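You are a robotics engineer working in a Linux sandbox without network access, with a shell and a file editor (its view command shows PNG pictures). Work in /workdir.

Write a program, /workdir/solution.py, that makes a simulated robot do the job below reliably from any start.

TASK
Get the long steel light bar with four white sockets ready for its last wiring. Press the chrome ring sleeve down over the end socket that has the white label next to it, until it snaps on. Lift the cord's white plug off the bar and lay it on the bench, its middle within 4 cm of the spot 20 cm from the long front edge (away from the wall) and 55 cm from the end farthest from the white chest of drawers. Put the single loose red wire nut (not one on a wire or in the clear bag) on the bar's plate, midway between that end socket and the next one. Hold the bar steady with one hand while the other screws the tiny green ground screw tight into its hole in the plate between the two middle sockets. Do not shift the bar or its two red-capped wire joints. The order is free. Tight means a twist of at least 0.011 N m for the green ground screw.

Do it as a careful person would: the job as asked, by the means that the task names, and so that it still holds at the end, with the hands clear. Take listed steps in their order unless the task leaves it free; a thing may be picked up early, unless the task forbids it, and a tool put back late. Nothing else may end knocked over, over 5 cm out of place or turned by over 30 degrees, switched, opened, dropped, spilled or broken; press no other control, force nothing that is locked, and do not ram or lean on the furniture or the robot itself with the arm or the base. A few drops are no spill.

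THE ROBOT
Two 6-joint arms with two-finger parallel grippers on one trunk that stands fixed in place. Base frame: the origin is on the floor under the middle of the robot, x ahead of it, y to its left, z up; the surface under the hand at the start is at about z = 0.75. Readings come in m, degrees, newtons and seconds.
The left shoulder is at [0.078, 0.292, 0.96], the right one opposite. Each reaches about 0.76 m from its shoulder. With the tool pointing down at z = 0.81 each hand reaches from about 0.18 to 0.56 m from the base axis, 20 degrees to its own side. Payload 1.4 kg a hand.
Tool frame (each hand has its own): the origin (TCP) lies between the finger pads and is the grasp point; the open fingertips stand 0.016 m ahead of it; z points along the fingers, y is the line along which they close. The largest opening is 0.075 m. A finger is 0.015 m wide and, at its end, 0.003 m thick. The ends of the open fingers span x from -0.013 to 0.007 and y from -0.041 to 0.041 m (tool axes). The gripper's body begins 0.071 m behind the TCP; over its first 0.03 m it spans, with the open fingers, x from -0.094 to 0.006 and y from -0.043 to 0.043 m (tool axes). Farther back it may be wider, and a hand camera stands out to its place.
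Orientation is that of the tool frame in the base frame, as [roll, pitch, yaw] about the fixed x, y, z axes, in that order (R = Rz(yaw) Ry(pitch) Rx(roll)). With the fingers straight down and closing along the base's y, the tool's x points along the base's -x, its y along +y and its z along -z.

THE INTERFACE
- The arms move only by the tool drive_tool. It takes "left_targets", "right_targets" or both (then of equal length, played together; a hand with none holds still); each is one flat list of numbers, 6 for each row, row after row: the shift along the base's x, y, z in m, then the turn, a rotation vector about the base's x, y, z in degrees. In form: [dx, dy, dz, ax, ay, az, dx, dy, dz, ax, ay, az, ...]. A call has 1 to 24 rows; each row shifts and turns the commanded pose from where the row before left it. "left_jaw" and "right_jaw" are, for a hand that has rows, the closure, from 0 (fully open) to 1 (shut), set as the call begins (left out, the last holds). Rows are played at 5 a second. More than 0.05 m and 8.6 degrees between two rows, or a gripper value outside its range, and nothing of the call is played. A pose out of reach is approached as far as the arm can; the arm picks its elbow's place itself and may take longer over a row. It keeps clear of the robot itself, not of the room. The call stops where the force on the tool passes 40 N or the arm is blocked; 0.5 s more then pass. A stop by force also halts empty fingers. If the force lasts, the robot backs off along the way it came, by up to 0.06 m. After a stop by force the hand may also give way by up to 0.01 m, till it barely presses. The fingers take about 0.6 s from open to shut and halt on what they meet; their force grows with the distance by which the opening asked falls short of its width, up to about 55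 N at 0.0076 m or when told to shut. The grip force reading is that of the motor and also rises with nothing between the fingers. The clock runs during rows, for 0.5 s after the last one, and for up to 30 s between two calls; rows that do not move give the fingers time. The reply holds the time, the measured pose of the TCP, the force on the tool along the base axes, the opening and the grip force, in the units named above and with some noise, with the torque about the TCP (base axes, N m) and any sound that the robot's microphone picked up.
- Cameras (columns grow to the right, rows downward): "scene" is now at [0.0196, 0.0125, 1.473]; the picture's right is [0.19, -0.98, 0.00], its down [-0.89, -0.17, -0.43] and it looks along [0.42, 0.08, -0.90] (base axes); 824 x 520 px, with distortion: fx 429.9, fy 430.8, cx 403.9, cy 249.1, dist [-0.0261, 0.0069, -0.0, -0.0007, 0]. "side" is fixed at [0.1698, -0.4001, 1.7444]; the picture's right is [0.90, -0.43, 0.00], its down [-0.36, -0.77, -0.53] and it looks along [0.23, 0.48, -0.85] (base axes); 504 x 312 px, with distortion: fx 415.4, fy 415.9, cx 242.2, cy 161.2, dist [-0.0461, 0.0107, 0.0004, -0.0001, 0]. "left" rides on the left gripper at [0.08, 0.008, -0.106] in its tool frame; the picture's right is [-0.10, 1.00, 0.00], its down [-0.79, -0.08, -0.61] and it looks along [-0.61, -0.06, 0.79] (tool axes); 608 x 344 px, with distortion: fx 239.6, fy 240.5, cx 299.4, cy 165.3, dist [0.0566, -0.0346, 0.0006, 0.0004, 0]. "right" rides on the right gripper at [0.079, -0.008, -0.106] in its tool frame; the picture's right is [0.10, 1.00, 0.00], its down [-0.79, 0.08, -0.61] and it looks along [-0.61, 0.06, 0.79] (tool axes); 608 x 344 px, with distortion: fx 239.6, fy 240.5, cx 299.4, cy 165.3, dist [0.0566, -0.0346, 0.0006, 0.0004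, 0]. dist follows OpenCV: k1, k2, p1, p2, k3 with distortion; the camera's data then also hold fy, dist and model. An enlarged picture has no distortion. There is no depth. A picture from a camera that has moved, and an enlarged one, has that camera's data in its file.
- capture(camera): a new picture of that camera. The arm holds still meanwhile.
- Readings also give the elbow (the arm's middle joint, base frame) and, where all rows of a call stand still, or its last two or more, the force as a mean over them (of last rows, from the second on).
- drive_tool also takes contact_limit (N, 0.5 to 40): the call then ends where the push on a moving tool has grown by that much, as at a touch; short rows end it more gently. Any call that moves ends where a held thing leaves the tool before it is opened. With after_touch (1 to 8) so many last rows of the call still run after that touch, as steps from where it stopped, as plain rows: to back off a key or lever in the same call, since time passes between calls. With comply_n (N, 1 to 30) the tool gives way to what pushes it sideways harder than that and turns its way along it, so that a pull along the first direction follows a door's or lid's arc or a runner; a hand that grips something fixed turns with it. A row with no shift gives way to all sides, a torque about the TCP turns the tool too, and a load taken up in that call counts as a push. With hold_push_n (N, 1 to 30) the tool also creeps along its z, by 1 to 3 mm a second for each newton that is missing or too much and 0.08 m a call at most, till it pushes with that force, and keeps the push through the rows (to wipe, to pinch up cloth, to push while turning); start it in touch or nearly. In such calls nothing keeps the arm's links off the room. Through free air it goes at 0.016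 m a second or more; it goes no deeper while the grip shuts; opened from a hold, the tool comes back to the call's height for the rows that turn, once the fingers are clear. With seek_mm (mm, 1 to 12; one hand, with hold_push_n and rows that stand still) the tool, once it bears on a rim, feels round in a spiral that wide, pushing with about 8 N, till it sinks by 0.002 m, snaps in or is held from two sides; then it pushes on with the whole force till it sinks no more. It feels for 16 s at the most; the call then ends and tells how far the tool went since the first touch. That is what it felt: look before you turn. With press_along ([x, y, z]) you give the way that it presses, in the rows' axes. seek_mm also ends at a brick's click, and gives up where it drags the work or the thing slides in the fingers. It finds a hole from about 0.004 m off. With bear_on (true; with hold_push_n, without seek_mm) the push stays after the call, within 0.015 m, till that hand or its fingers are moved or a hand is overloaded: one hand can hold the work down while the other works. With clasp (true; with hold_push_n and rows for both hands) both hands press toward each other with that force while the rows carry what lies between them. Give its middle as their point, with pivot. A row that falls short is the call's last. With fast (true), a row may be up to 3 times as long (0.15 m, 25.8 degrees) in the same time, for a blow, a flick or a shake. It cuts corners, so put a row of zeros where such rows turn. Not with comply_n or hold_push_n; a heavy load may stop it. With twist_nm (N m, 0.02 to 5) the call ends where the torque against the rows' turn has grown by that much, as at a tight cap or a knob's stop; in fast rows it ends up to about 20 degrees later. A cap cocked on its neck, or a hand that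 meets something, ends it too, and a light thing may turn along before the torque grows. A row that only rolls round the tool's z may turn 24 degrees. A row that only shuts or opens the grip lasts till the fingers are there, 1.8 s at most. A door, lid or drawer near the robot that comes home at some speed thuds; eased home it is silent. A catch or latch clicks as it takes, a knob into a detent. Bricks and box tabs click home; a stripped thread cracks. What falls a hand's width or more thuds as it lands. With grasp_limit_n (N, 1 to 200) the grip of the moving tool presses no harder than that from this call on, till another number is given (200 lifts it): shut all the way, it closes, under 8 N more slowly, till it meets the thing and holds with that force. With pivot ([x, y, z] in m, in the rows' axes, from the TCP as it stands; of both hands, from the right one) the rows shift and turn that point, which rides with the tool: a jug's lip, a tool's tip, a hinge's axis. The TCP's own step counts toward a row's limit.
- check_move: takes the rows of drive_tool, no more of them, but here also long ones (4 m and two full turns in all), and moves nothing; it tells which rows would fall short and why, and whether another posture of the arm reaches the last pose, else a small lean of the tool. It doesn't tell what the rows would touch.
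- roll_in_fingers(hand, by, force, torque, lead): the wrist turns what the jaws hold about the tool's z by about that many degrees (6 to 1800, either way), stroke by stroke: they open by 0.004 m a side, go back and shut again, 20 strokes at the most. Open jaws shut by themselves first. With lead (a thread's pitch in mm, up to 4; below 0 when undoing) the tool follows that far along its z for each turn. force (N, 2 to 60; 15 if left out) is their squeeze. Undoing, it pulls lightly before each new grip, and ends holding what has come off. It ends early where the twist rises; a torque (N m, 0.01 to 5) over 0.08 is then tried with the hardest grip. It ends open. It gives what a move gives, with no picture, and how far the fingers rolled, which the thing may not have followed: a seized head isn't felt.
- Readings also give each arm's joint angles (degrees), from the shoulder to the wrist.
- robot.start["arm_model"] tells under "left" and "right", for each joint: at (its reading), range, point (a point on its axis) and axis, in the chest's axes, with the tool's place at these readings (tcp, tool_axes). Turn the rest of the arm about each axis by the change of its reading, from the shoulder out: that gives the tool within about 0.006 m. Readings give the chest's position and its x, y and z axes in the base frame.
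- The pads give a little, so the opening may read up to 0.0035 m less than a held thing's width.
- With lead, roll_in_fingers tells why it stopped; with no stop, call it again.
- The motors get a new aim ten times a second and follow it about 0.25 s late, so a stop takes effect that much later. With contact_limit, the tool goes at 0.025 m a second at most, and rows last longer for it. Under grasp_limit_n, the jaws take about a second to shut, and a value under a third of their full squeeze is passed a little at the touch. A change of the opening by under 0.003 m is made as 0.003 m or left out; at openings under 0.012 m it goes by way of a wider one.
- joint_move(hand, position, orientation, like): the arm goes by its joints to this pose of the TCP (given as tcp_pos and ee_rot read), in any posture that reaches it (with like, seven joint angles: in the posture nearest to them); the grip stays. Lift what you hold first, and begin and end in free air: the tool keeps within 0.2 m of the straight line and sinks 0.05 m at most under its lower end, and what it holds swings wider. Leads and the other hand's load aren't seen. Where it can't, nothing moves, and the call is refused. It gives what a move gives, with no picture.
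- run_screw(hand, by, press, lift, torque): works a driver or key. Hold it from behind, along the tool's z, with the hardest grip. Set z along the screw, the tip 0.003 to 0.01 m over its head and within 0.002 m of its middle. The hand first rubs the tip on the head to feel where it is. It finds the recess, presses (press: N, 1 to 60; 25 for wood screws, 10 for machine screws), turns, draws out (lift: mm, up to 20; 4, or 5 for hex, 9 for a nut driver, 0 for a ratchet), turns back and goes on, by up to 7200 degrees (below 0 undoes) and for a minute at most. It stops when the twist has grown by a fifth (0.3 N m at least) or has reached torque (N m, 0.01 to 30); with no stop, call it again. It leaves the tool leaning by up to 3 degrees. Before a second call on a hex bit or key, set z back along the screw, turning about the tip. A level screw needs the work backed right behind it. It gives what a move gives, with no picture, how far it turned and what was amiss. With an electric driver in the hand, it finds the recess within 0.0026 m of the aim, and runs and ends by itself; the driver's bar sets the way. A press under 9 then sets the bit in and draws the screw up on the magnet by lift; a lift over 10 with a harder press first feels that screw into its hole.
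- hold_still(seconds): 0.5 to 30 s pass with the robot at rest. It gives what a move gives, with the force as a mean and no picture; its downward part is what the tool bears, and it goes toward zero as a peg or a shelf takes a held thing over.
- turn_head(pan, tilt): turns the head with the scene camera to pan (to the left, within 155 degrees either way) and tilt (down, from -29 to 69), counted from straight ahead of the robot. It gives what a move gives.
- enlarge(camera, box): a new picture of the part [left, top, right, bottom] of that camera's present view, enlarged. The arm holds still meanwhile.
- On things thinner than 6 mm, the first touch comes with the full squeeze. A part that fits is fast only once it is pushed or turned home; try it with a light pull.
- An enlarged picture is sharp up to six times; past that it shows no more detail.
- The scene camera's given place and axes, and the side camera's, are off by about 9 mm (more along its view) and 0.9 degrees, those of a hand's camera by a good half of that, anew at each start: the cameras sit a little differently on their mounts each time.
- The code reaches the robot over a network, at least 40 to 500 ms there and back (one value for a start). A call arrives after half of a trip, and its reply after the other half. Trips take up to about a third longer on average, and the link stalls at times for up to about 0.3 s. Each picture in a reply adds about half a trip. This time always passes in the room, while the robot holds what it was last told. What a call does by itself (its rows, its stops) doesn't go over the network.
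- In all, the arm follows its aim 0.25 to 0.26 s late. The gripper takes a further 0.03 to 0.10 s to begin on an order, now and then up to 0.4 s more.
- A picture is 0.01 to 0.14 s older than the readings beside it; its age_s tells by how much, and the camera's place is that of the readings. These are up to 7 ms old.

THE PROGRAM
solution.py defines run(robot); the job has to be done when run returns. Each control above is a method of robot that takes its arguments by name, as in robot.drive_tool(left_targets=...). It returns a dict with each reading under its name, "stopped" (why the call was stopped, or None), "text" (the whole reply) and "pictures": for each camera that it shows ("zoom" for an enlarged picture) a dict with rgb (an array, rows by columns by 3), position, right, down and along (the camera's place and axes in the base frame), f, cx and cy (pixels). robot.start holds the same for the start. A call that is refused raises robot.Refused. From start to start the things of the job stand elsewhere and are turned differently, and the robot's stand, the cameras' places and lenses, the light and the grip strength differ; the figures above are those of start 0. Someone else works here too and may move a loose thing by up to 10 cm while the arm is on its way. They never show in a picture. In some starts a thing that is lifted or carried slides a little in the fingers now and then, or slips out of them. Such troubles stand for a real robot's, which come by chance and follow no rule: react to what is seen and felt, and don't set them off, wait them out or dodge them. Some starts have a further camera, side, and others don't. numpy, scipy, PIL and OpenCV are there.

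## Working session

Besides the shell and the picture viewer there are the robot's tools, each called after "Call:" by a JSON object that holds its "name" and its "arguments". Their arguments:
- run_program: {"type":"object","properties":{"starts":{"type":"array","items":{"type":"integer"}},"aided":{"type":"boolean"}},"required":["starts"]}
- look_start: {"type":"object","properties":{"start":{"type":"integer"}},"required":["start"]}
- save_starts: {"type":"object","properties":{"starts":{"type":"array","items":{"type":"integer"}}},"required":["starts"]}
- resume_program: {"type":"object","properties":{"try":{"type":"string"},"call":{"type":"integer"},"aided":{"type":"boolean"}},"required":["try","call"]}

Start 0 reads:
time_s: 0.0
left_tcp_pos: [0.3691, 0.1349, 0.9307]
left_ee_rot: [-179.7, -0.1, 179.7]
left_ft_force: [-0.6, 0.6, -1.3]
left_wrist_torque: [-0.03, -0.04, 0.01]
left_width: 0.075
left_grasp_force: 0.0
left_joint angles: [25.0, 26.7, 0.0, 82.7, 70.5, 89.7, 24.6]
left_elbow: [0.1861, 0.241, 1.196]
right_tcp_pos: [0.3222, -0.5319, 0.9319]
right_ee_rot: [-179.4, 0.4, 179.8]
right_ft_force: [-0.2, -0.3, 0.5]
right_wrist_torque: [-0.03, -0.02, 0.0]
right_width: 0.075
right_grasp_force: 0.2
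right_joint angles: [-37.1, 24.8, 0.0, 85.1, 69.5, 90.2, -36.9]
right_elbow: [0.164, -0.3791, 1.2]
chest position: [-0.0, -0.0002, 0.9602]
chest axes: [[1.0, -0.0002, 0.0], [0.0002, 1.0, 0.0], [0.0, 0.0, 1.0]]
head pan, tilt: [10.7, 64.6]
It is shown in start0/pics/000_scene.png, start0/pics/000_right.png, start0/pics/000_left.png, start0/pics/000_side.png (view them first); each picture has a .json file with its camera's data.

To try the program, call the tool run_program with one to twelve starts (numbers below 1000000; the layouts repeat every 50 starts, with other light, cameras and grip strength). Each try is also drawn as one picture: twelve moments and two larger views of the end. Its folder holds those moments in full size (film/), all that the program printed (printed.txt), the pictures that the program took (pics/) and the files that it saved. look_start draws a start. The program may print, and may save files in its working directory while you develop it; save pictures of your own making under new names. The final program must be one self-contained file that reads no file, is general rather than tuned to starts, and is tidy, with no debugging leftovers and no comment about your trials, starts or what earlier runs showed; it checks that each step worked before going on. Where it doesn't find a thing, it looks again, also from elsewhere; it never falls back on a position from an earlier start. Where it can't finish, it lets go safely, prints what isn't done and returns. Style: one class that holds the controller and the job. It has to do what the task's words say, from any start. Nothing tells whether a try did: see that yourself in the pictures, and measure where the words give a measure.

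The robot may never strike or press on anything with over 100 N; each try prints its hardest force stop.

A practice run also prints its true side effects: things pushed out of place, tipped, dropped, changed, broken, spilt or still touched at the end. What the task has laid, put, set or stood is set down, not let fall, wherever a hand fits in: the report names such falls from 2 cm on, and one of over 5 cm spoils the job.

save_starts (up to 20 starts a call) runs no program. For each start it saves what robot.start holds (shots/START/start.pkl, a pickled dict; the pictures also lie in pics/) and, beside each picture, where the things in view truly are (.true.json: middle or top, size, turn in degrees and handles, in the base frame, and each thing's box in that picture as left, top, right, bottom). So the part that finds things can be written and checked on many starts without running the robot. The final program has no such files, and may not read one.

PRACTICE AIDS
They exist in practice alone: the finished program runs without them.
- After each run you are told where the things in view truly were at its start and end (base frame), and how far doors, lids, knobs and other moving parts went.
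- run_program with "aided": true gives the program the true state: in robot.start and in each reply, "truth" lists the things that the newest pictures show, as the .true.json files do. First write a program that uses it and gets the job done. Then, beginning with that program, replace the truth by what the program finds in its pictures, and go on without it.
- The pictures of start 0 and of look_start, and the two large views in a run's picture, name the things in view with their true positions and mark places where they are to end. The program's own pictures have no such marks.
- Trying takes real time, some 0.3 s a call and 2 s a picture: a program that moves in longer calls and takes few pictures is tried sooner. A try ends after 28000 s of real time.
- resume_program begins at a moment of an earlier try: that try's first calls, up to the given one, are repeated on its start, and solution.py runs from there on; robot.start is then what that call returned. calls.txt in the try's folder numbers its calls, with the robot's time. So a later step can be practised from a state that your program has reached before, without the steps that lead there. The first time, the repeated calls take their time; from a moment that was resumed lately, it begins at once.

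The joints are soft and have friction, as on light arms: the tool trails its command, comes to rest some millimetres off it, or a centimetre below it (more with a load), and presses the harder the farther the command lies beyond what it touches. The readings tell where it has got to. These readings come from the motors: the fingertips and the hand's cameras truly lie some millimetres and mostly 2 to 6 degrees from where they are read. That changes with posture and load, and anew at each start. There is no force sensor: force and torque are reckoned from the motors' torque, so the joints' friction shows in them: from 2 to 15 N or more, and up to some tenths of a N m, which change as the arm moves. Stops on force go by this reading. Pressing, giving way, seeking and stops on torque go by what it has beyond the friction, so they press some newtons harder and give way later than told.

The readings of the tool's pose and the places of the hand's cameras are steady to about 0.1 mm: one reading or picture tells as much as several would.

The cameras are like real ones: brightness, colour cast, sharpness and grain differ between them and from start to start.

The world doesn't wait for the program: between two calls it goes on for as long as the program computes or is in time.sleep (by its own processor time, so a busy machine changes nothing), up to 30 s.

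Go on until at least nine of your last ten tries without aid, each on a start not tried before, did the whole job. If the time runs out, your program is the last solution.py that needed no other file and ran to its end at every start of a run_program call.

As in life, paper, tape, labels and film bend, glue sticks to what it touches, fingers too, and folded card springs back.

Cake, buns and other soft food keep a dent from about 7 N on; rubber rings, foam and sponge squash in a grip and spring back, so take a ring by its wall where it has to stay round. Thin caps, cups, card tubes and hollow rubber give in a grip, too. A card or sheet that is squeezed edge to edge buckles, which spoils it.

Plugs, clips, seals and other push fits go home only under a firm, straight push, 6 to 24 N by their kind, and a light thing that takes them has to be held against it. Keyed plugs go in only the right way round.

```bash
cd /workdir; ls -laR . | head -60; nproc; free -g; python3 -V; pip list 2>/dev/null | head -80
```

```text
.:
total 16
drwxr-xr-x  4 agent agent 4096 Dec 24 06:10 .
drwxr-xr-x 22 root  root  4096 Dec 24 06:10 ..
drwxr-xr-x  2 agent agent 4096 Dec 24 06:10 pics
drwxr-xr-x  3 agent agent 4096 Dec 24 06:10 start0

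./pics:
total 8
drwxr-xr-x 2 agent agent 4096 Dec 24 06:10 .
drwxr-xr-x 4 agent agent 4096 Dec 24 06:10 ..

./start0:
total 12
drwxr-xr-x 3 agent agent 4096 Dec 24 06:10 .
drwxr-xr-x 4 agent agent 4096 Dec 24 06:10 ..
drwxr-xr-x 2 agent agent 4096 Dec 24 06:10 pics

./start0/pics:
total 1332
drwxr-xr-x 2 agent agent   4096 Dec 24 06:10 .
drwxr-xr-x 3 agent agent   4096 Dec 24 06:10 ..
-rw-r--r-- 1 agent agent    274 Jan  1  1970 000_left.json
-rw-r--r-- 1 agent agent 287516 Jan  1  1970 000_left.png
-rw-r--r-- 1 agent agent    277 Jan  1  1970 000_right.json
-rw-r--r-- 1 agent agent 275053 Jan  1  1970 000_right.png
-rw-r--r-- 1 agent agent    273 Jan  1  1970 000_scene.json
-rw-r--r-- 1 agent agent 526652 Jan  1  1970 000_scene.png
-rw-r--r-- 1 agent agent    278 Jan  1  1970 000_side.json
-rw-r--r-- 1 agent agent 238215 Jan  1  1970 000_side.png
2
               total        used        free      shared  buff/cache   available
Mem:               3           0           3           0           0           3
Swap:              0           0           0
Python 3.13.15
```

View /workdir/start0/pics/000_scene.png

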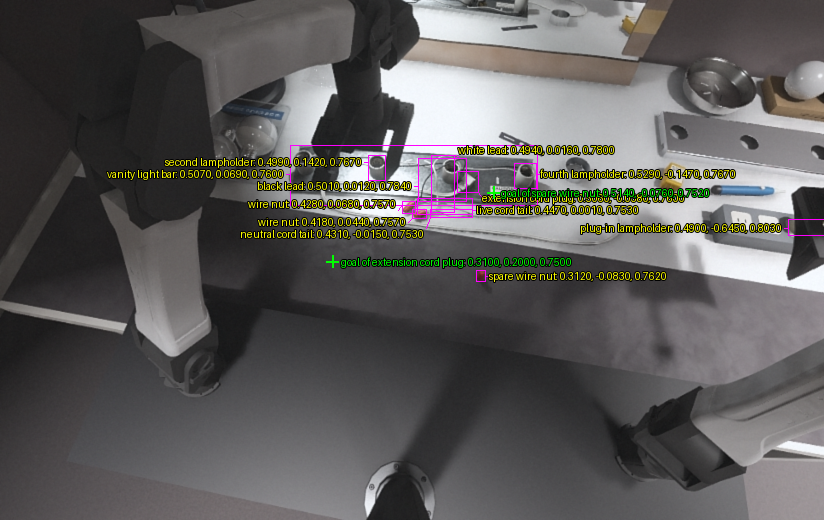

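View /workdir/start0/pics/000_right.png

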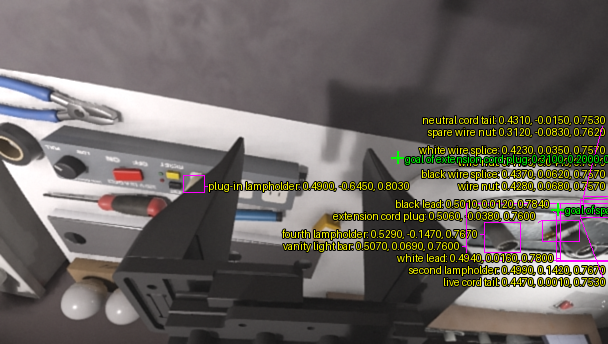

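View /workdir/start0/pics/000_left.png

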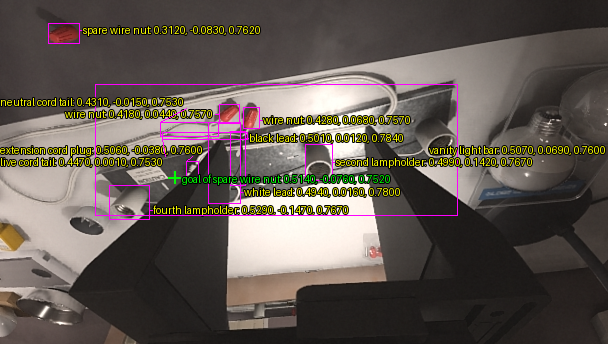

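View /workdir/start0/pics/000_side.png

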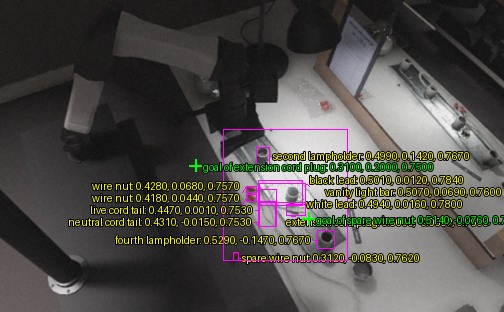

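Call:
{"name": "save_starts", "arguments": {"starts": [0,1,2,3,4,5,6,7,8,9,10,11,12,13,14,15,16,17,18,19]}}

```text
shots/0: start.pkl, pics/000_scene.true.json, pics/000_right.true.json, pics/000_left.true.json, pics/000_side.true.json
shots/1: start.pkl, pics/000_scene.true.json, pics/000_right.true.json, pics/000_left.true.json, pics/000_side.true.json
shots/2: start.pkl, pics/000_scene.true.json, pics/000_right.true.json, pics/000_left.true.json, pics/000_side.true.json
shots/3: start.pkl, pics/000_scene.true.json, pics/000_right.true.json, pics/000_left.true.json, pics/000_side.true.json
shots/4: start.pkl, pics/000_scene.true.json, pics/000_right.true.json, pics/000_left.true.json, pics/000_side.true.json
shots/5: start.pkl, pics/000_scene.true.json, pics/000_right.true.json, pics/000_left.true.json, pics/000_side.true.json
shots/6: start.pkl, pics/000_scene.true.json, pics/000_right.true.json, pics/000_left.true.json, pics/000_side.true.json
shots/7: start.pkl, pics/000_scene.true.json, pics/000_right.true.json, pics/000_left.true.json, pics/000_side.true.json
shots/8: start.pkl, pics/000_scene.true.json, pics/000_right.true.json, pics/000_left.true.json, pics/000_side.true.json
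shots/9: start.pkl, pics/000_scene.true.json, pics/000_right.true.json, pics/000_left.true.json, pics/000_side.true.json
shots/10: start.pkl, pics/000_scene.true.json, pics/000_right.true.json, pics/000_left.true.json, pics/000_side.true.json
shots/11: start.pkl, pics/000_scene.true.json, pics/000_right.true.json, pics/000_left.true.json, pics/000_side.true.json
shots/12: start.pkl, pics/000_scene.true.json, pics/000_right.true.json, pics/000_left.true.json, pics/000_side.true.json
shots/13: start.pkl, pics/000_scene.true.json, pics/000_right.true.json, pics/000_left.true.json, pics/000_side.true.json
shots/14: start.pkl, pics/000_scene.true.json, pics/000_right.true.json, pics/000_left.true.json, pics/000_side.true.json
shots/15: start.pkl, pics/000_scene.true.json, pics/000_right.true.json, pics/000_left.true.json, pics/000_side.true.json
shots/16: start.pkl, pics/000_scene.true.json, pics/000_right.true.json, pics/000_left.true.json, pics/000_side.true.json
shots/17: start.pkl, pics/000_scene.true.json, pics/000_right.true.json, pics/000_left.true.json, pics/000_side.true.json
shots/18: start.pkl, pics/000_scene.true.json, pics/000_right.true.json, pics/000_left.true.json, pics/000_side.true.json
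shots/19: start.pkl, pics/000_scene.true.json, pics/000_right.true.json, pics/000_left.true.json, pics/000_side.true.json
```

```bash
cd /workdir; cat start0/pics/*.json; python3 -c "
import numpy, scipy, cv2, PIL; print(numpy.__version__, scipy.__version__, cv2.__version__, PIL.__version__)"; python3 -c "import matplotlib" ; python3 -c "import sklearn"; python3 -c "import torch"; which gcc g++ cc; df -h .
```

```text
{"position": [0.29, 0.1428, 1.0375], "right": [0.1045, 0.9946, -0.0048], "down": [0.7855, -0.0796, 0.6138], "along": [0.61, -0.0679, -0.7895], "f": 239.6, "cx": 299.4, "cy": 165.3, "fy": 240.5, "dist": [0.0566, -0.0346, 0.0006, 0.0004, 0], "model": "radial", "age_s": 0.034}{"position": [0.2423, -0.5386, 1.0386], "right": [-0.0931, 0.9956, -0.0115], "down": [0.7816, 0.0802, 0.6186], "along": [0.6168, 0.0486, -0.7856], "f": 239.6, "cx": 299.4, "cy": 165.3, "fy": 240.5, "dist": [0.0566, -0.0346, 0.0006, 0.0004, 0], "model": "radial", "age_s": 0.04}{"position": [0.0196, 0.0125, 1.473], "right": [0.1859, -0.9826, 0.0], "down": [-0.8872, -0.1679, -0.4297], "along": [0.4222, 0.0799, -0.903], "f": 429.9, "cx": 403.9, "cy": 249.1, "fy": 430.8, "dist": [-0.0261, 0.0069, -0.0, -0.0007, 0], "model": "radial", "age_s": 0.035}{"position": [0.1698, -0.4001, 1.7444], "right": [0.9036, -0.4284, 0.0], "down": [-0.3641, -0.7678, -0.5271], "along": [0.2258, 0.4763, -0.8498], "f": 415.4, "cx": 242.2, "cy": 161.2, "fy": 415.9, "dist": [-0.0461, 0.0107, 0.0004, -0.0001, 0], "model": "radial", "age_s": 0.031}2.3.5 1.16.1 4.12.0 12.3.0
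Filesystem      Size  Used Avail Use% Mounted on
/dev/vda        252G  1.4G   80G   2% /Traceback (most recent call last):
  File "<string>", line 1, in <module>
    import matplotlib
ModuleNotFoundError: No module named 'matplotlib'
Traceback (most recent call last):
  File "<string>", line 1, in <module>
    import sklearn
ModuleNotFoundError: No module named 'sklearn'
Traceback (most recent call last):
  File "<string>", line 1, in <module>
    import torch
ModuleNotFoundError: No module named 'torch'
which: no gcc in (/usr/local/sbin:/usr/local/bin:/usr/sbin:/usr/bin:/sbin:/bin)
which: no g++ in (/usr/local/sbin:/usr/local/bin:/usr/sbin:/usr/bin:/sbin:/bin)
which: no cc in (/usr/local/sbin:/usr/local/bin:/usr/sbin:/usr/bin:/sbin:/bin)
```

```bash
cd /workdir; ls shots/0 shots/0/pics; for f in shots/0/pics/*.true.json; do echo $f; cat $f; echo; done; python3 -c "
import pickle
d=pickle.load(open('shots/0/start.pkl','rb'))
for k,v in d.items():
    if k=='pictures':
        for c,p in v.items(): print(c,{kk:(vv.shape if kk=='rgb' else vv) for kk,vv in p.items()})
    else: print(k,repr(v))
"
```

```text
shots/0:
pics
start.pkl

shots/0/pics:
000_left.json
000_left.png
000_left.true.json
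000_right.json
000_right.png
000_right.true.json
000_scene.json
000_scene.png
000_scene.true.json
000_side.json
000_side.png
000_side.true.json
shots/0/pics/000_left.true.json
{"time_s": 0.0, "things": [{"name": "fourth lampholder", "centre": [0.529, -0.147, 0.767], "moves": "turns", "axis": [0.0, 0.0, 1.0], "pivot": [0.529, -0.147, 0.75], "now": 0.0, "shut_open": [-2.0, 2.0], "box": [109, 185, 149, 219]}, {"name": "extension cord plug", "centre": [0.506, -0.038, 0.76], "size": [0.023, 0.015, 0.05], "yaw": -121.0, "tilt": 90, "foot_top_z": [0.752, 0.767], "box": [186, 161, 198, 177]}, {"name": "bench top", "top": [0.46, -0.11, 0.75], "size": [1.7, 0.69], "yaw": -90.0}, {"name": "spare wire nut", "centre": [0.312, -0.083, 0.762], "size": [0.014, 0.014, 0.024], "yaw": -38.0, "tilt": 0, "foot_top_z": [0.75, 0.774], "box": [48, 23, 79, 43]}, {"name": "light bar last gap", "top": [0.514, -0.076, 0.752], "size": [0.1, 0.08], "yaw": -84.0}, {"name": "vanity light bar", "centre": [0.507, 0.069, 0.76], "size": [0.482, 0.106, 0.02], "yaw": -84.0, "tilt": 0, "foot_top_z": [0.75, 0.77], "box": [95, 84, 457, 215]}, {"name": "wire nut", "centre": [0.428, 0.068, 0.757], "size": [0.014, 0.014, 0.024], "yaw": -127.0, "tilt": 90, "foot_top_z": [0.75, 0.764], "box": [243, 107, 259, 128]}, {"name": "black wire splice", "centre": [0.437, 0.062, 0.757], "size": [0.006, 0.003, 0.027], "yaw": -127.0, "tilt": 90, "foot_top_z": [0.756, 0.758]}, {"name": "wire nut", "centre": [0.418, 0.044, 0.757], "size": [0.014, 0.014, 0.024], "yaw": -152.0, "tilt": 90, "foot_top_z": [0.75, 0.764], "box": [219, 104, 239, 123]}, {"name": "white wire splice", "centre": [0.423, 0.035, 0.757], "size": [0.006, 0.003, 0.027], "yaw": -152.0, "tilt": 90, "foot_top_z": [0.756, 0.758]}, {"name": "second lampholder", "centre":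 [0.499, 0.142, 0.767], "moves": "turns", "axis": [0.0, 0.0, 1.0], "pivot": [0.499, 0.142, 0.75], "now": 0.0, "shut_open": [-2.0, 2.0], "box": [305, 144, 332, 180]}, {"name": "white lead", "centre": [0.494, 0.016, 0.78], "corners": [[0.539, 0.011, 0.788], [0.428, 0.023, 0.757], [0.428, 0.018, 0.759], [0.534, -0.013, 0.765]], "top_z": 0.797, "box": [208, 122, 240, 203]}, {"name": "black lead", "centre": [0.501, 0.012, 0.784], "corners": [[0.534, -0.028, 0.781], [0.447, 0.052, 0.757], [0.447, 0.052, 0.757], [0.534, -0.028, 0.776]], "top_z": 0.802, "box": [230, 131, 245, 185]}, {"name": "live cord tail", "centre": [0.447, 0.001, 0.753], "corners": [[0.449, 0.055, 0.757], [0.449, 0.055, 0.757], [0.44, -0.055, 0.753], [0.44, -0.055, 0.753]], "top_z": 0.757, "box": [162, 132, 247, 139]}, {"name": "plug-in lampholder", "centre": [0.49, -0.645, 0.803], "size": [0.035, 0.035, 0.057], "yaw": -90.0, "tilt": 0, "foot_top_z": [0.774, 0.831]}, {"name": "neutral cord tail", "centre": [0.431, -0.015, 0.753], "corners": [[0.436, -0.055, 0.753], [0.431, 0.024, 0.757], [0.431, 0.024, 0.757], [0.436, -0.055, 0.753]], "top_z": 0.757, "box": [160, 122, 218, 136]}]}
shots/0/pics/000_right.true.json
{"time_s": 0.0, "things": [{"name": "fourth lampholder", "centre": [0.529, -0.147, 0.767], "moves": "turns", "axis": [0.0, 0.0, 1.0], "pivot": [0.529, -0.147, 0.75], "now": 0.0, "shut_open": [-2.0, 2.0], "box": [484, 222, 520, 252]}, {"name": "extension cord plug", "centre": [0.506, -0.038, 0.76], "size": [0.023, 0.015, 0.05], "yaw": -121.0, "tilt": 90, "foot_top_z": [0.752, 0.767], "box": [542, 220, 579, 241]}, {"name": "bench top", "top": [0.46, -0.11, 0.75], "size": [1.7, 0.69], "yaw": -90.0}, {"name": "spare wire nut", "centre": [0.312, -0.083, 0.762], "size": [0.014, 0.014, 0.024], "yaw": -38.0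, "tilt": 0, "foot_top_z": [0.75, 0.774], "box": [627, 125, 641, 142]}, {"name": "light bar last gap", "top": [0.514, -0.076, 0.752], "size": [0.1, 0.08], "yaw": -84.0}, {"name": "vanity light bar", "centre": [0.507, 0.069, 0.76], "size": [0.482, 0.106, 0.02], "yaw": -84.0, "tilt": 0, "foot_top_z": [0.75, 0.77], "box": [466, 203, 640, 260]}, {"name": "wire nut", "centre": [0.428, 0.068, 0.757], "size": [0.014, 0.014, 0.024], "yaw": -127.0, "tilt": 90, "foot_top_z": [0.75, 0.764], "box": [628, 201, 640, 214]}, {"name": "black wire splice", "centre": [0.437, 0.062, 0.757], "size": [0.006, 0.003, 0.027], "yaw": -127.0, "tilt": 90, "foot_top_z": [0.756, 0.758], "box": [623, 209, 631, 215]}, {"name": "wire nut", "centre": [0.418, 0.044, 0.757], "size": [0.014, 0.014, 0.024], "yaw": -152.0, "tilt": 90, "foot_top_z": [0.75, 0.764], "box": [624, 196, 640, 206]}, {"name": "white wire splice", "centre": [0.423, 0.035, 0.757], "size": [0.006, 0.003, 0.027], "yaw": -152.0, "tilt": 90, "foot_top_z": [0.756, 0.758], "box": [621, 200, 630, 206]}, {"name": "second lampholder", "centre": [0.499, 0.142, 0.767], "moves": "turns", "axis": [0.0, 0.0, 1.0], "pivot": [0.499, 0.142, 0.75], "now": 0.0, "shut_open": [-2.0, 2.0], "box": [619, 228, 638, 258]}, {"name": "white lead", "centre": [0.494, 0.016, 0.78], "corners": [[0.539, 0.011, 0.788], [0.428, 0.023, 0.757], [0.428, 0.018, 0.759], [0.534, -0.013, 0.765]], "top_z": 0.797, "box": [560, 203, 622, 260]}, {"name": "black lead", "centre": [0.501, 0.012, 0.784], "corners": [[0.534, -0.028, 0.781], [0.447, 0.052, 0.757], [0.447, 0.052, 0.757], [0.534, -0.028, 0.776]], "top_z": 0.802, "box": [556, 213, 625, 261]}, {"name": "live cord tail", "centre": [0.447, 0.001, 0.753], "corners": [[0.449, 0.055, 0.757], [0.449, 0.055, 0.757], [0.44, -0.055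, 0.753], [0.44, -0.055, 0.753]], "top_z": 0.757, "box": [580, 199, 625, 217]}, {"name": "plug-in lampholder", "centre": [0.49, -0.645, 0.803], "size": [0.035, 0.035, 0.057], "yaw": -90.0, "tilt": 0, "foot_top_z": [0.774, 0.831], "box": [183, 175, 204, 192]}, {"name": "neutral cord tail", "centre": [0.431, -0.015, 0.753], "corners": [[0.436, -0.055, 0.753], [0.431, 0.024, 0.757], [0.431, 0.024, 0.757], [0.436, -0.055, 0.753]], "top_z": 0.757, "box": [583, 196, 621, 207]}]}
shots/0/pics/000_scene.true.json
{"time_s": 0.0, "things": [{"name": "fourth lampholder", "centre": [0.529, -0.147, 0.767], "moves": "turns", "axis": [0.0, 0.0, 1.0], "pivot": [0.529, -0.147, 0.75], "now": 0.0, "shut_open": [-2.0, 2.0], "box": [514, 163, 536, 188]}, {"name": "extension cord plug", "centre": [0.506, -0.038, 0.76], "size": [0.023, 0.015, 0.05], "yaw": -121.0, "tilt": 90, "foot_top_z": [0.752, 0.767], "box": [457, 171, 478, 192]}, {"name": "bench top", "top": [0.46, -0.11, 0.75], "size": [1.7, 0.69], "yaw": -90.0}, {"name": "spare wire nut", "centre": [0.312, -0.083, 0.762], "size": [0.014, 0.014, 0.024], "yaw": -38.0, "tilt": 0, "foot_top_z": [0.75, 0.774], "box": [476, 270, 485, 281]}, {"name": "light bar last gap", "top": [0.514, -0.076, 0.752], "size": [0.1, 0.08], "yaw": -84.0}, {"name": "vanity light bar", "centre": [0.507, 0.069, 0.76], "size": [0.482, 0.106, 0.02], "yaw": -84.0, "tilt": 0, "foot_top_z": [0.75, 0.77], "box": [290, 145, 537, 205]}, {"name": "wire nut", "centre": [0.428, 0.068, 0.757], "size": [0.014, 0.014, 0.024], "yaw": -127.0, "tilt": 90, "foot_top_z": [0.75, 0.764], "box": [402, 201, 415, 213]}, {"name": "black wire splice", "centre": [0.437, 0.062, 0.757], "size": [0.006, 0.003, 0.027], "yaw": -127.0, "tilt": 90, "foot_top_z": [0.756, 0.758]}, {"name": "wire nut",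 "centre": [0.418, 0.044, 0.757], "size": [0.014, 0.014, 0.024], "yaw": -152.0, "tilt": 90, "foot_top_z": [0.75, 0.764], "box": [412, 209, 426, 218]}, {"name": "white wire splice", "centre": [0.423, 0.035, 0.757], "size": [0.006, 0.003, 0.027], "yaw": -152.0, "tilt": 90, "foot_top_z": [0.756, 0.758]}, {"name": "second lampholder", "centre": [0.499, 0.142, 0.767], "moves": "turns", "axis": [0.0, 0.0, 1.0], "pivot": [0.499, 0.142, 0.75], "now": 0.0, "shut_open": [-2.0, 2.0], "box": [368, 155, 385, 180]}, {"name": "white lead", "centre": [0.494, 0.016, 0.78], "corners": [[0.539, 0.011, 0.788], [0.428, 0.023, 0.757], [0.428, 0.018, 0.759], [0.534, -0.013, 0.765]], "top_z": 0.797, "box": [431, 155, 454, 212]}, {"name": "black lead", "centre": [0.501, 0.012, 0.784], "corners": [[0.534, -0.028, 0.781], [0.447, 0.052, 0.757], [0.447, 0.052, 0.757], [0.534, -0.028, 0.776]], "top_z": 0.802, "box": [418, 158, 466, 201]}, {"name": "live cord tail", "centre": [0.447, 0.001, 0.753], "corners": [[0.449, 0.055, 0.757], [0.449, 0.055, 0.757], [0.44, -0.055, 0.753], [0.44, -0.055, 0.753]], "top_z": 0.757, "box": [417, 198, 472, 214]}, {"name": "plug-in lampholder", "centre": [0.49, -0.645, 0.803], "size": [0.035, 0.035, 0.057], "yaw": -90.0, "tilt": 0, "foot_top_z": [0.774, 0.831], "box": [788, 219, 827, 235]}, {"name": "neutral cord tail", "centre": [0.431, -0.015, 0.753], "corners": [[0.436, -0.055, 0.753], [0.431, 0.024, 0.757], [0.431, 0.024, 0.757], [0.436, -0.055, 0.753]], "top_z": 0.757, "box": [430, 209, 472, 217]}]}
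shots/0/pics/000_side.true.json
{"time_s": 0.0, "things": [{"name": "fourth lampholder", "centre": [0.529, -0.147, 0.767], "moves": "turns", "axis": [0.0, 0.0, 1.0], "pivot": [0.529, -0.147, 0.75], "now": 0.0, "shut_open": [-2.0, 2.0], "box": [317, 230, 334, 248]}, {"name": "extension cord plug", "centre": [0.506, -0.038, 0.76], "size": [0.023, 0.015, 0.05], "yaw": -121.0, "tilt": 90, "foot_top_z": [0.752, 0.767], "box": [286, 204, 305, 215]}, {"name": "bench top", "top": [0.46, -0.11, 0.75], "size": [1.7, 0.69], "yaw": -90.0}, {"name": "spare wire nut", "centre": [0.312, -0.083, 0.762], "size": [0.014, 0.014, 0.024], "yaw": -38.0, "tilt": 0, "foot_top_z": [0.75, 0.774], "box": [233, 252, 238, 260]}, {"name": "light bar last gap", "top": [0.514, -0.076, 0.752], "size": [0.1, 0.08], "yaw": -84.0}, {"name": "vanity light bar", "centre": [0.507, 0.069, 0.76], "size": [0.482, 0.106, 0.02], "yaw": -84.0, "tilt": 0, "foot_top_z": [0.75, 0.77], "box": [223, 129, 347, 260]}, {"name": "wire nut", "centre": [0.428, 0.068, 0.757], "size": [0.014, 0.014, 0.024], "yaw": -127.0, "tilt": 90, "foot_top_z": [0.75, 0.764], "box": [246, 186, 256, 192]}, {"name": "black wire splice", "centre": [0.437, 0.062, 0.757], "size": [0.006, 0.003, 0.027], "yaw": -127.0, "tilt": 90, "foot_top_z": [0.756, 0.758]}, {"name": "wire nut", "centre": [0.418, 0.044, 0.757], "size": [0.014, 0.014, 0.024], "yaw": -152.0, "tilt": 90, "foot_top_z": [0.75, 0.764], "box": [246, 194, 256, 201]}, {"name": "white wire splice", "centre": [0.423, 0.035, 0.757], "size": [0.006, 0.003, 0.027], "yaw": -152.0, "tilt": 90, "foot_top_z": [0.756, 0.758]}, {"name": "second lampholder", "centre": [0.499, 0.142, 0.767], "moves": "turns", "axis": [0.0, 0.0, 1.0], "pivot": [0.499, 0.142, 0.75], "now": 0.0, "shut_open": [-2.0, 2.0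], "box": [256, 147, 269, 164]}, {"name": "white lead", "centre": [0.494, 0.016, 0.78], "corners": [[0.539, 0.011, 0.788], [0.428, 0.023, 0.757], [0.428, 0.018, 0.759], [0.534, -0.013, 0.765]], "top_z": 0.797, "box": [258, 180, 302, 205]}, {"name": "black lead", "centre": [0.501, 0.012, 0.784], "corners": [[0.534, -0.028, 0.781], [0.447, 0.052, 0.757], [0.447, 0.052, 0.757], [0.534, -0.028, 0.776]], "top_z": 0.802, "box": [259, 183, 305, 202]}, {"name": "live cord tail", "centre": [0.447, 0.001, 0.753], "corners": [[0.449, 0.055, 0.757], [0.449, 0.055, 0.757], [0.44, -0.055, 0.753], [0.44, -0.055, 0.753]], "top_z": 0.757, "box": [259, 189, 276, 226]}, {"name": "plug-in lampholder", "centre": [0.49, -0.645, 0.803], "size": [0.035, 0.035, 0.057], "yaw": -90.0, "tilt": 0, "foot_top_z": [0.774, 0.831]}, {"name": "neutral cord tail", "centre": [0.431, -0.015, 0.753], "corners": [[0.436, -0.055, 0.753], [0.431, 0.024, 0.757], [0.431, 0.024, 0.757], [0.436, -0.055, 0.753]], "top_z": 0.757, "box": [258, 201, 275, 226]}]}
stopped None
text 'time_s: 0.0\nleft_tcp_pos: [0.3691, 0.1349, 0.9307]\nleft_ee_rot: [-179.7, -0.1, 179.7]\nleft_ft_force: [-0.6, 0.6, -1.3]\nleft_wrist_torque: [-0.03, -0.04, 0.01]\nleft_width: 0.075\nleft_grasp_force: 0.0\nleft_joint angles: [25.0, 26.7, 0.0, 82.7, 70.5, 89.7, 24.6]\nleft_elbow: [0.1861, 0.241, 1.196]\nright_tcp_pos: [0.3222, -0.5319, 0.9319]\nright_ee_rot: [-179.4, 0.4, 179.8]\nright_ft_force: [-0.2, -0.3, 0.5]\nright_wrist_torque: [-0.03, -0.02, 0.0]\nright_width: 0.075\nright_grasp_force: 0.2\nright_joint angles: [-37.1, 24.8, 0.0, 85.1, 69.5, 90.2, -36.9]\nright_elbow: [0.164, -0.3791, 1.2]\nchest position: [-0.0, -0.0002, 0.9602]\nchest axes: [[1.0, -0.0002, 0.0], [0.0002, 1.0, 0.0], [0.0, 0.0, 1.0]]\nhead pan, tilt: [10.7, 64.6]'
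time_s 0.0
left_tcp_pos [0.3691, 0.1349, 0.9307]
left_ee_rot [-179.7, -0.1, 179.7]
left_ft_force [-0.6, 0.6, -1.3]
left_wrist_torque [-0.03, -0.04, 0.01]
left_width 0.075
left_grasp_force 0.0
left_joint angles [25.0, 26.7, 0.0, 82.7, 70.5, 89.7, 24.6]
left_elbow [0.1861, 0.241, 1.196]
right_tcp_pos [0.3222, -0.5319, 0.9319]
right_ee_rot [-179.4, 0.4, 179.8]
right_ft_force [-0.2, -0.3, 0.5]
right_wrist_torque [-0.03, -0.02, 0.0]
right_width 0.075
right_grasp_force 0.2
right_joint angles [-37.1, 24.8, 0.0, 85.1, 69.5, 90.2, -36.9]
right_elbow [0.164, -0.3791, 1.2]
chest position [-0.0, -0.0002, 0.9602]
chest axes [[1.0, -0.0002, 0.0], [0.0002, 1.0, 0.0], [0.0, 0.0, 1.0]]
head pan, tilt [10.7, 64.6]
scene {'position': array([0.0196, 0.0125, 1.473 ]), 'right': array([ 0.1859, -0.9826,  0.    ]), 'down': array([-0.8872, -0.1679, -0.4297]), 'along': array([ 0.4222,  0.0799, -0.903 ]), 'f': 429.9, 'cx': 403.9, 'cy': 249.1, 'fy': 430.8, 'dist': array([-0.0261,  0.0069, -0.    , -0.0007,  0.    ]), 'model': 'radial', 'age_s': 0.035, 'rgb': (520, 824, 3)}
right {'position': array([ 0.2423, -0.5386,  1.0386]), 'right': array([-0.0931,  0.9956, -0.0115]), 'down': array([0.7816, 0.0802, 0.6186]), 'along': array([ 0.6168,  0.0486, -0.7856]), 'f': 239.6, 'cx': 299.4, 'cy': 165.3, 'fy': 240.5, 'dist': array([ 0.0566, -0.0346,  0.0006,  0.0004,  0.    ]), 'model': 'radial', 'age_s': 0.04, 'rgb': (344, 608, 3)}
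left {'position': array([0.29  , 0.1428, 1.0375]), 'right': array([ 0.1045,  0.9946, -0.0048]), 'down': array([ 0.7855, -0.0796,  0.6138]), 'along': array([ 0.61  , -0.0679, -0.7895]), 'f': 239.6, 'cx': 299.4, 'cy': 165.3, 'fy': 240.5, 'dist': array([ 0.0566, -0.0346,  0.0006,  0.0004,  0.    ]), 'model': 'radial', 'age_s': 0.034, 'rgb': (344, 608, 3)}
side {'position': array([ 0.1698, -0.4001,  1.7444]), 'right': array([ 0.9036, -0.4284,  0.    ]), 'down': array([-0.3641, -0.7678, -0.5271]), 'along': array([ 0.2258,  0.4763, -0.8498]), 'f': 415.4, 'cx': 242.2, 'cy': 161.2, 'fy': 415.9, 'dist': array([-0.0461,  0.0107,  0.0004, -0.0001,  0.    ]), 'model': 'radial', 'age_s': 0.031, 'rgb': (312, 504, 3)}
arm_model {'left': {'at': [24.96, 26.69, 0.0, 82.73, 70.52, 89.73, 24.64], 'range': [[-148.0, 173.0], [-88.0, 118.0], [0.0, 0.0], [2.0, 175.0], [-88.0, 88.0], [2.0, 178.0], [-118.0, 118.0]], 'point': [[0.06, 0.3, -0.0409], [0.0781, 0.2915, 0.0], [0.0781, 0.2915, 0.0], [0.1856, 0.2415, 0.2359], [0.4132, 0.1356, 0.211], [0.4491, 0.1189, 0.137], [0.4132, 0.1354, 0.1017]], 'axis': [[0.0, 0.0, -1.0], [0.4219, 0.9066, 0.0], [0.0, 0.0, 0.0], [0.4219, 0.9066, 0.0], [0.4219, 0.9066, 0.0], [0.9066, -0.4219, 0.0011], [0.001, 0.0047, 1.0]], 'slides': [False, False, False, False, False, False, False], 'tcp': [0.3691, 0.135, -0.0293], 'tool_axes': [[-1.0, 0.0055, 0.001], [0.0055, 1.0, -0.0047], [-0.001, -0.0047, -1.0]]}, 'right': {'at': [-37.07, 24.8, 0.0, 85.09, 69.46, 90.22, -36.9], 'range': [[-148.0, 173.0], [-88.0, 118.0], [0.0, 0.0], [2.0, 175.0], [-88.0, 88.0], [2.0, 178.0], [-118.0, 118.0]], 'point': [[0.06, -0.3, -0.0409], [0.076, -0.312, 0.0], [0.076, -0.312, 0.0], [0.1643, -0.3788, 0.2397], [0.3644, -0.53, 0.2127], [0.3966, -0.5543, 0.1392], [0.3653, -0.5309, 0.1034]], 'axis':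 [[0.0, 0.0, 1.0], [0.6028, 0.7979, 0.0], [0.0, 0.0, 0.0], [0.6028, 0.7979, 0.0], [0.6028, 0.7979, 0.0], [-0.7978, 0.6028, -0.0114], [0.0068, -0.01, -0.9999]], 'slides': [False, False, False, False, False, False, False], 'tcp': [0.3222, -0.532, -0.0279], 'tool_axes': [[-1.0, 0.003, -0.0068], [0.0031, 0.9999, -0.0099], [0.0068, -0.01, -0.9999]]}}
```

View /workdir/shots/0/pics/000_scene.png

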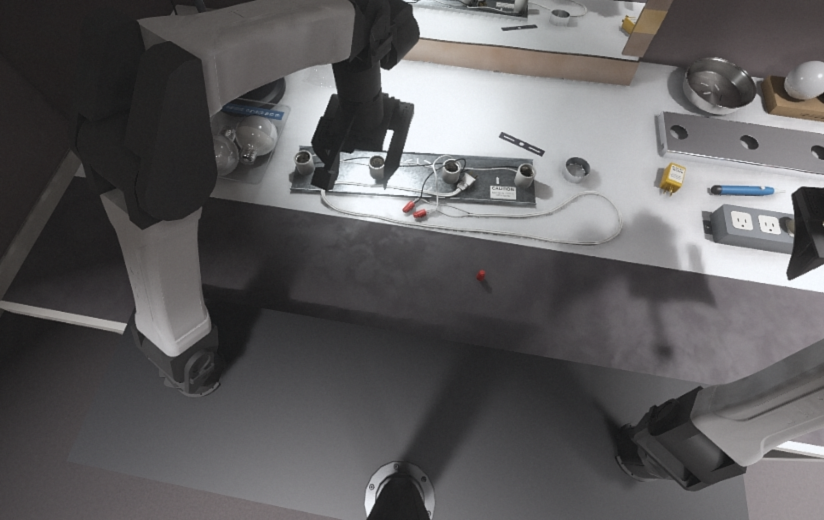

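```bash
cd /workdir; mkdir -p v; cat > tl.py <<'EOF'
import cv2, numpy as np, json, pickle, glob
def crop(path, box=None, s=3, out='v/a.png', interp=cv2.INTER_CUBIC):
    im=cv2.imread(path)
    if box: im=im[box[1]:box[3],box[0]:box[2]]
    im=cv2.resize(im,None,fx=s,fy=s,interpolation=interp)
    if out: cv2.imwrite(out,im)
    return im
def grid(ims, cols, out, labels=None):
    h=max(i.shape[0] for i in ims); w=max(i.shape[1] for i in ims)
    rows=(len(ims)+cols-1)//cols
    g=np.zeros((rows*h,cols*w,3),np.uint8)
    for k,i in enumerate(ims):
        r,c=divmod(k,cols)
        if i.ndim==2: i=cv2.cvtColor(i,cv2.COLOR_GRAY2BGR)
        g[r*h:r*h+i.shape[0],c*w:c*w+i.shape[1]]=i
        if labels: cv2.putText(g,str(labels[k]),(c*w+4,r*h+16),cv2.FONT_HERSHEY_SIMPLEX,0.55,(0,255,255),1,cv2.LINE_AA)
    cv2.imwrite(out,g)
EOF
python3 -c "
from tl import *
crop('shots/0/pics/000_scene.png',(270,110,640,300),4,'v/a.png')
grid([cv2.imread(f'shots/{i}/pics/000_scene.png') for i in range(1,7)],2,'v/b.png',list(range(1,7)))
crop('shots/0/pics/000_left.png',None,2.5,'v/c.png')
"
```

```text
(no output)
```

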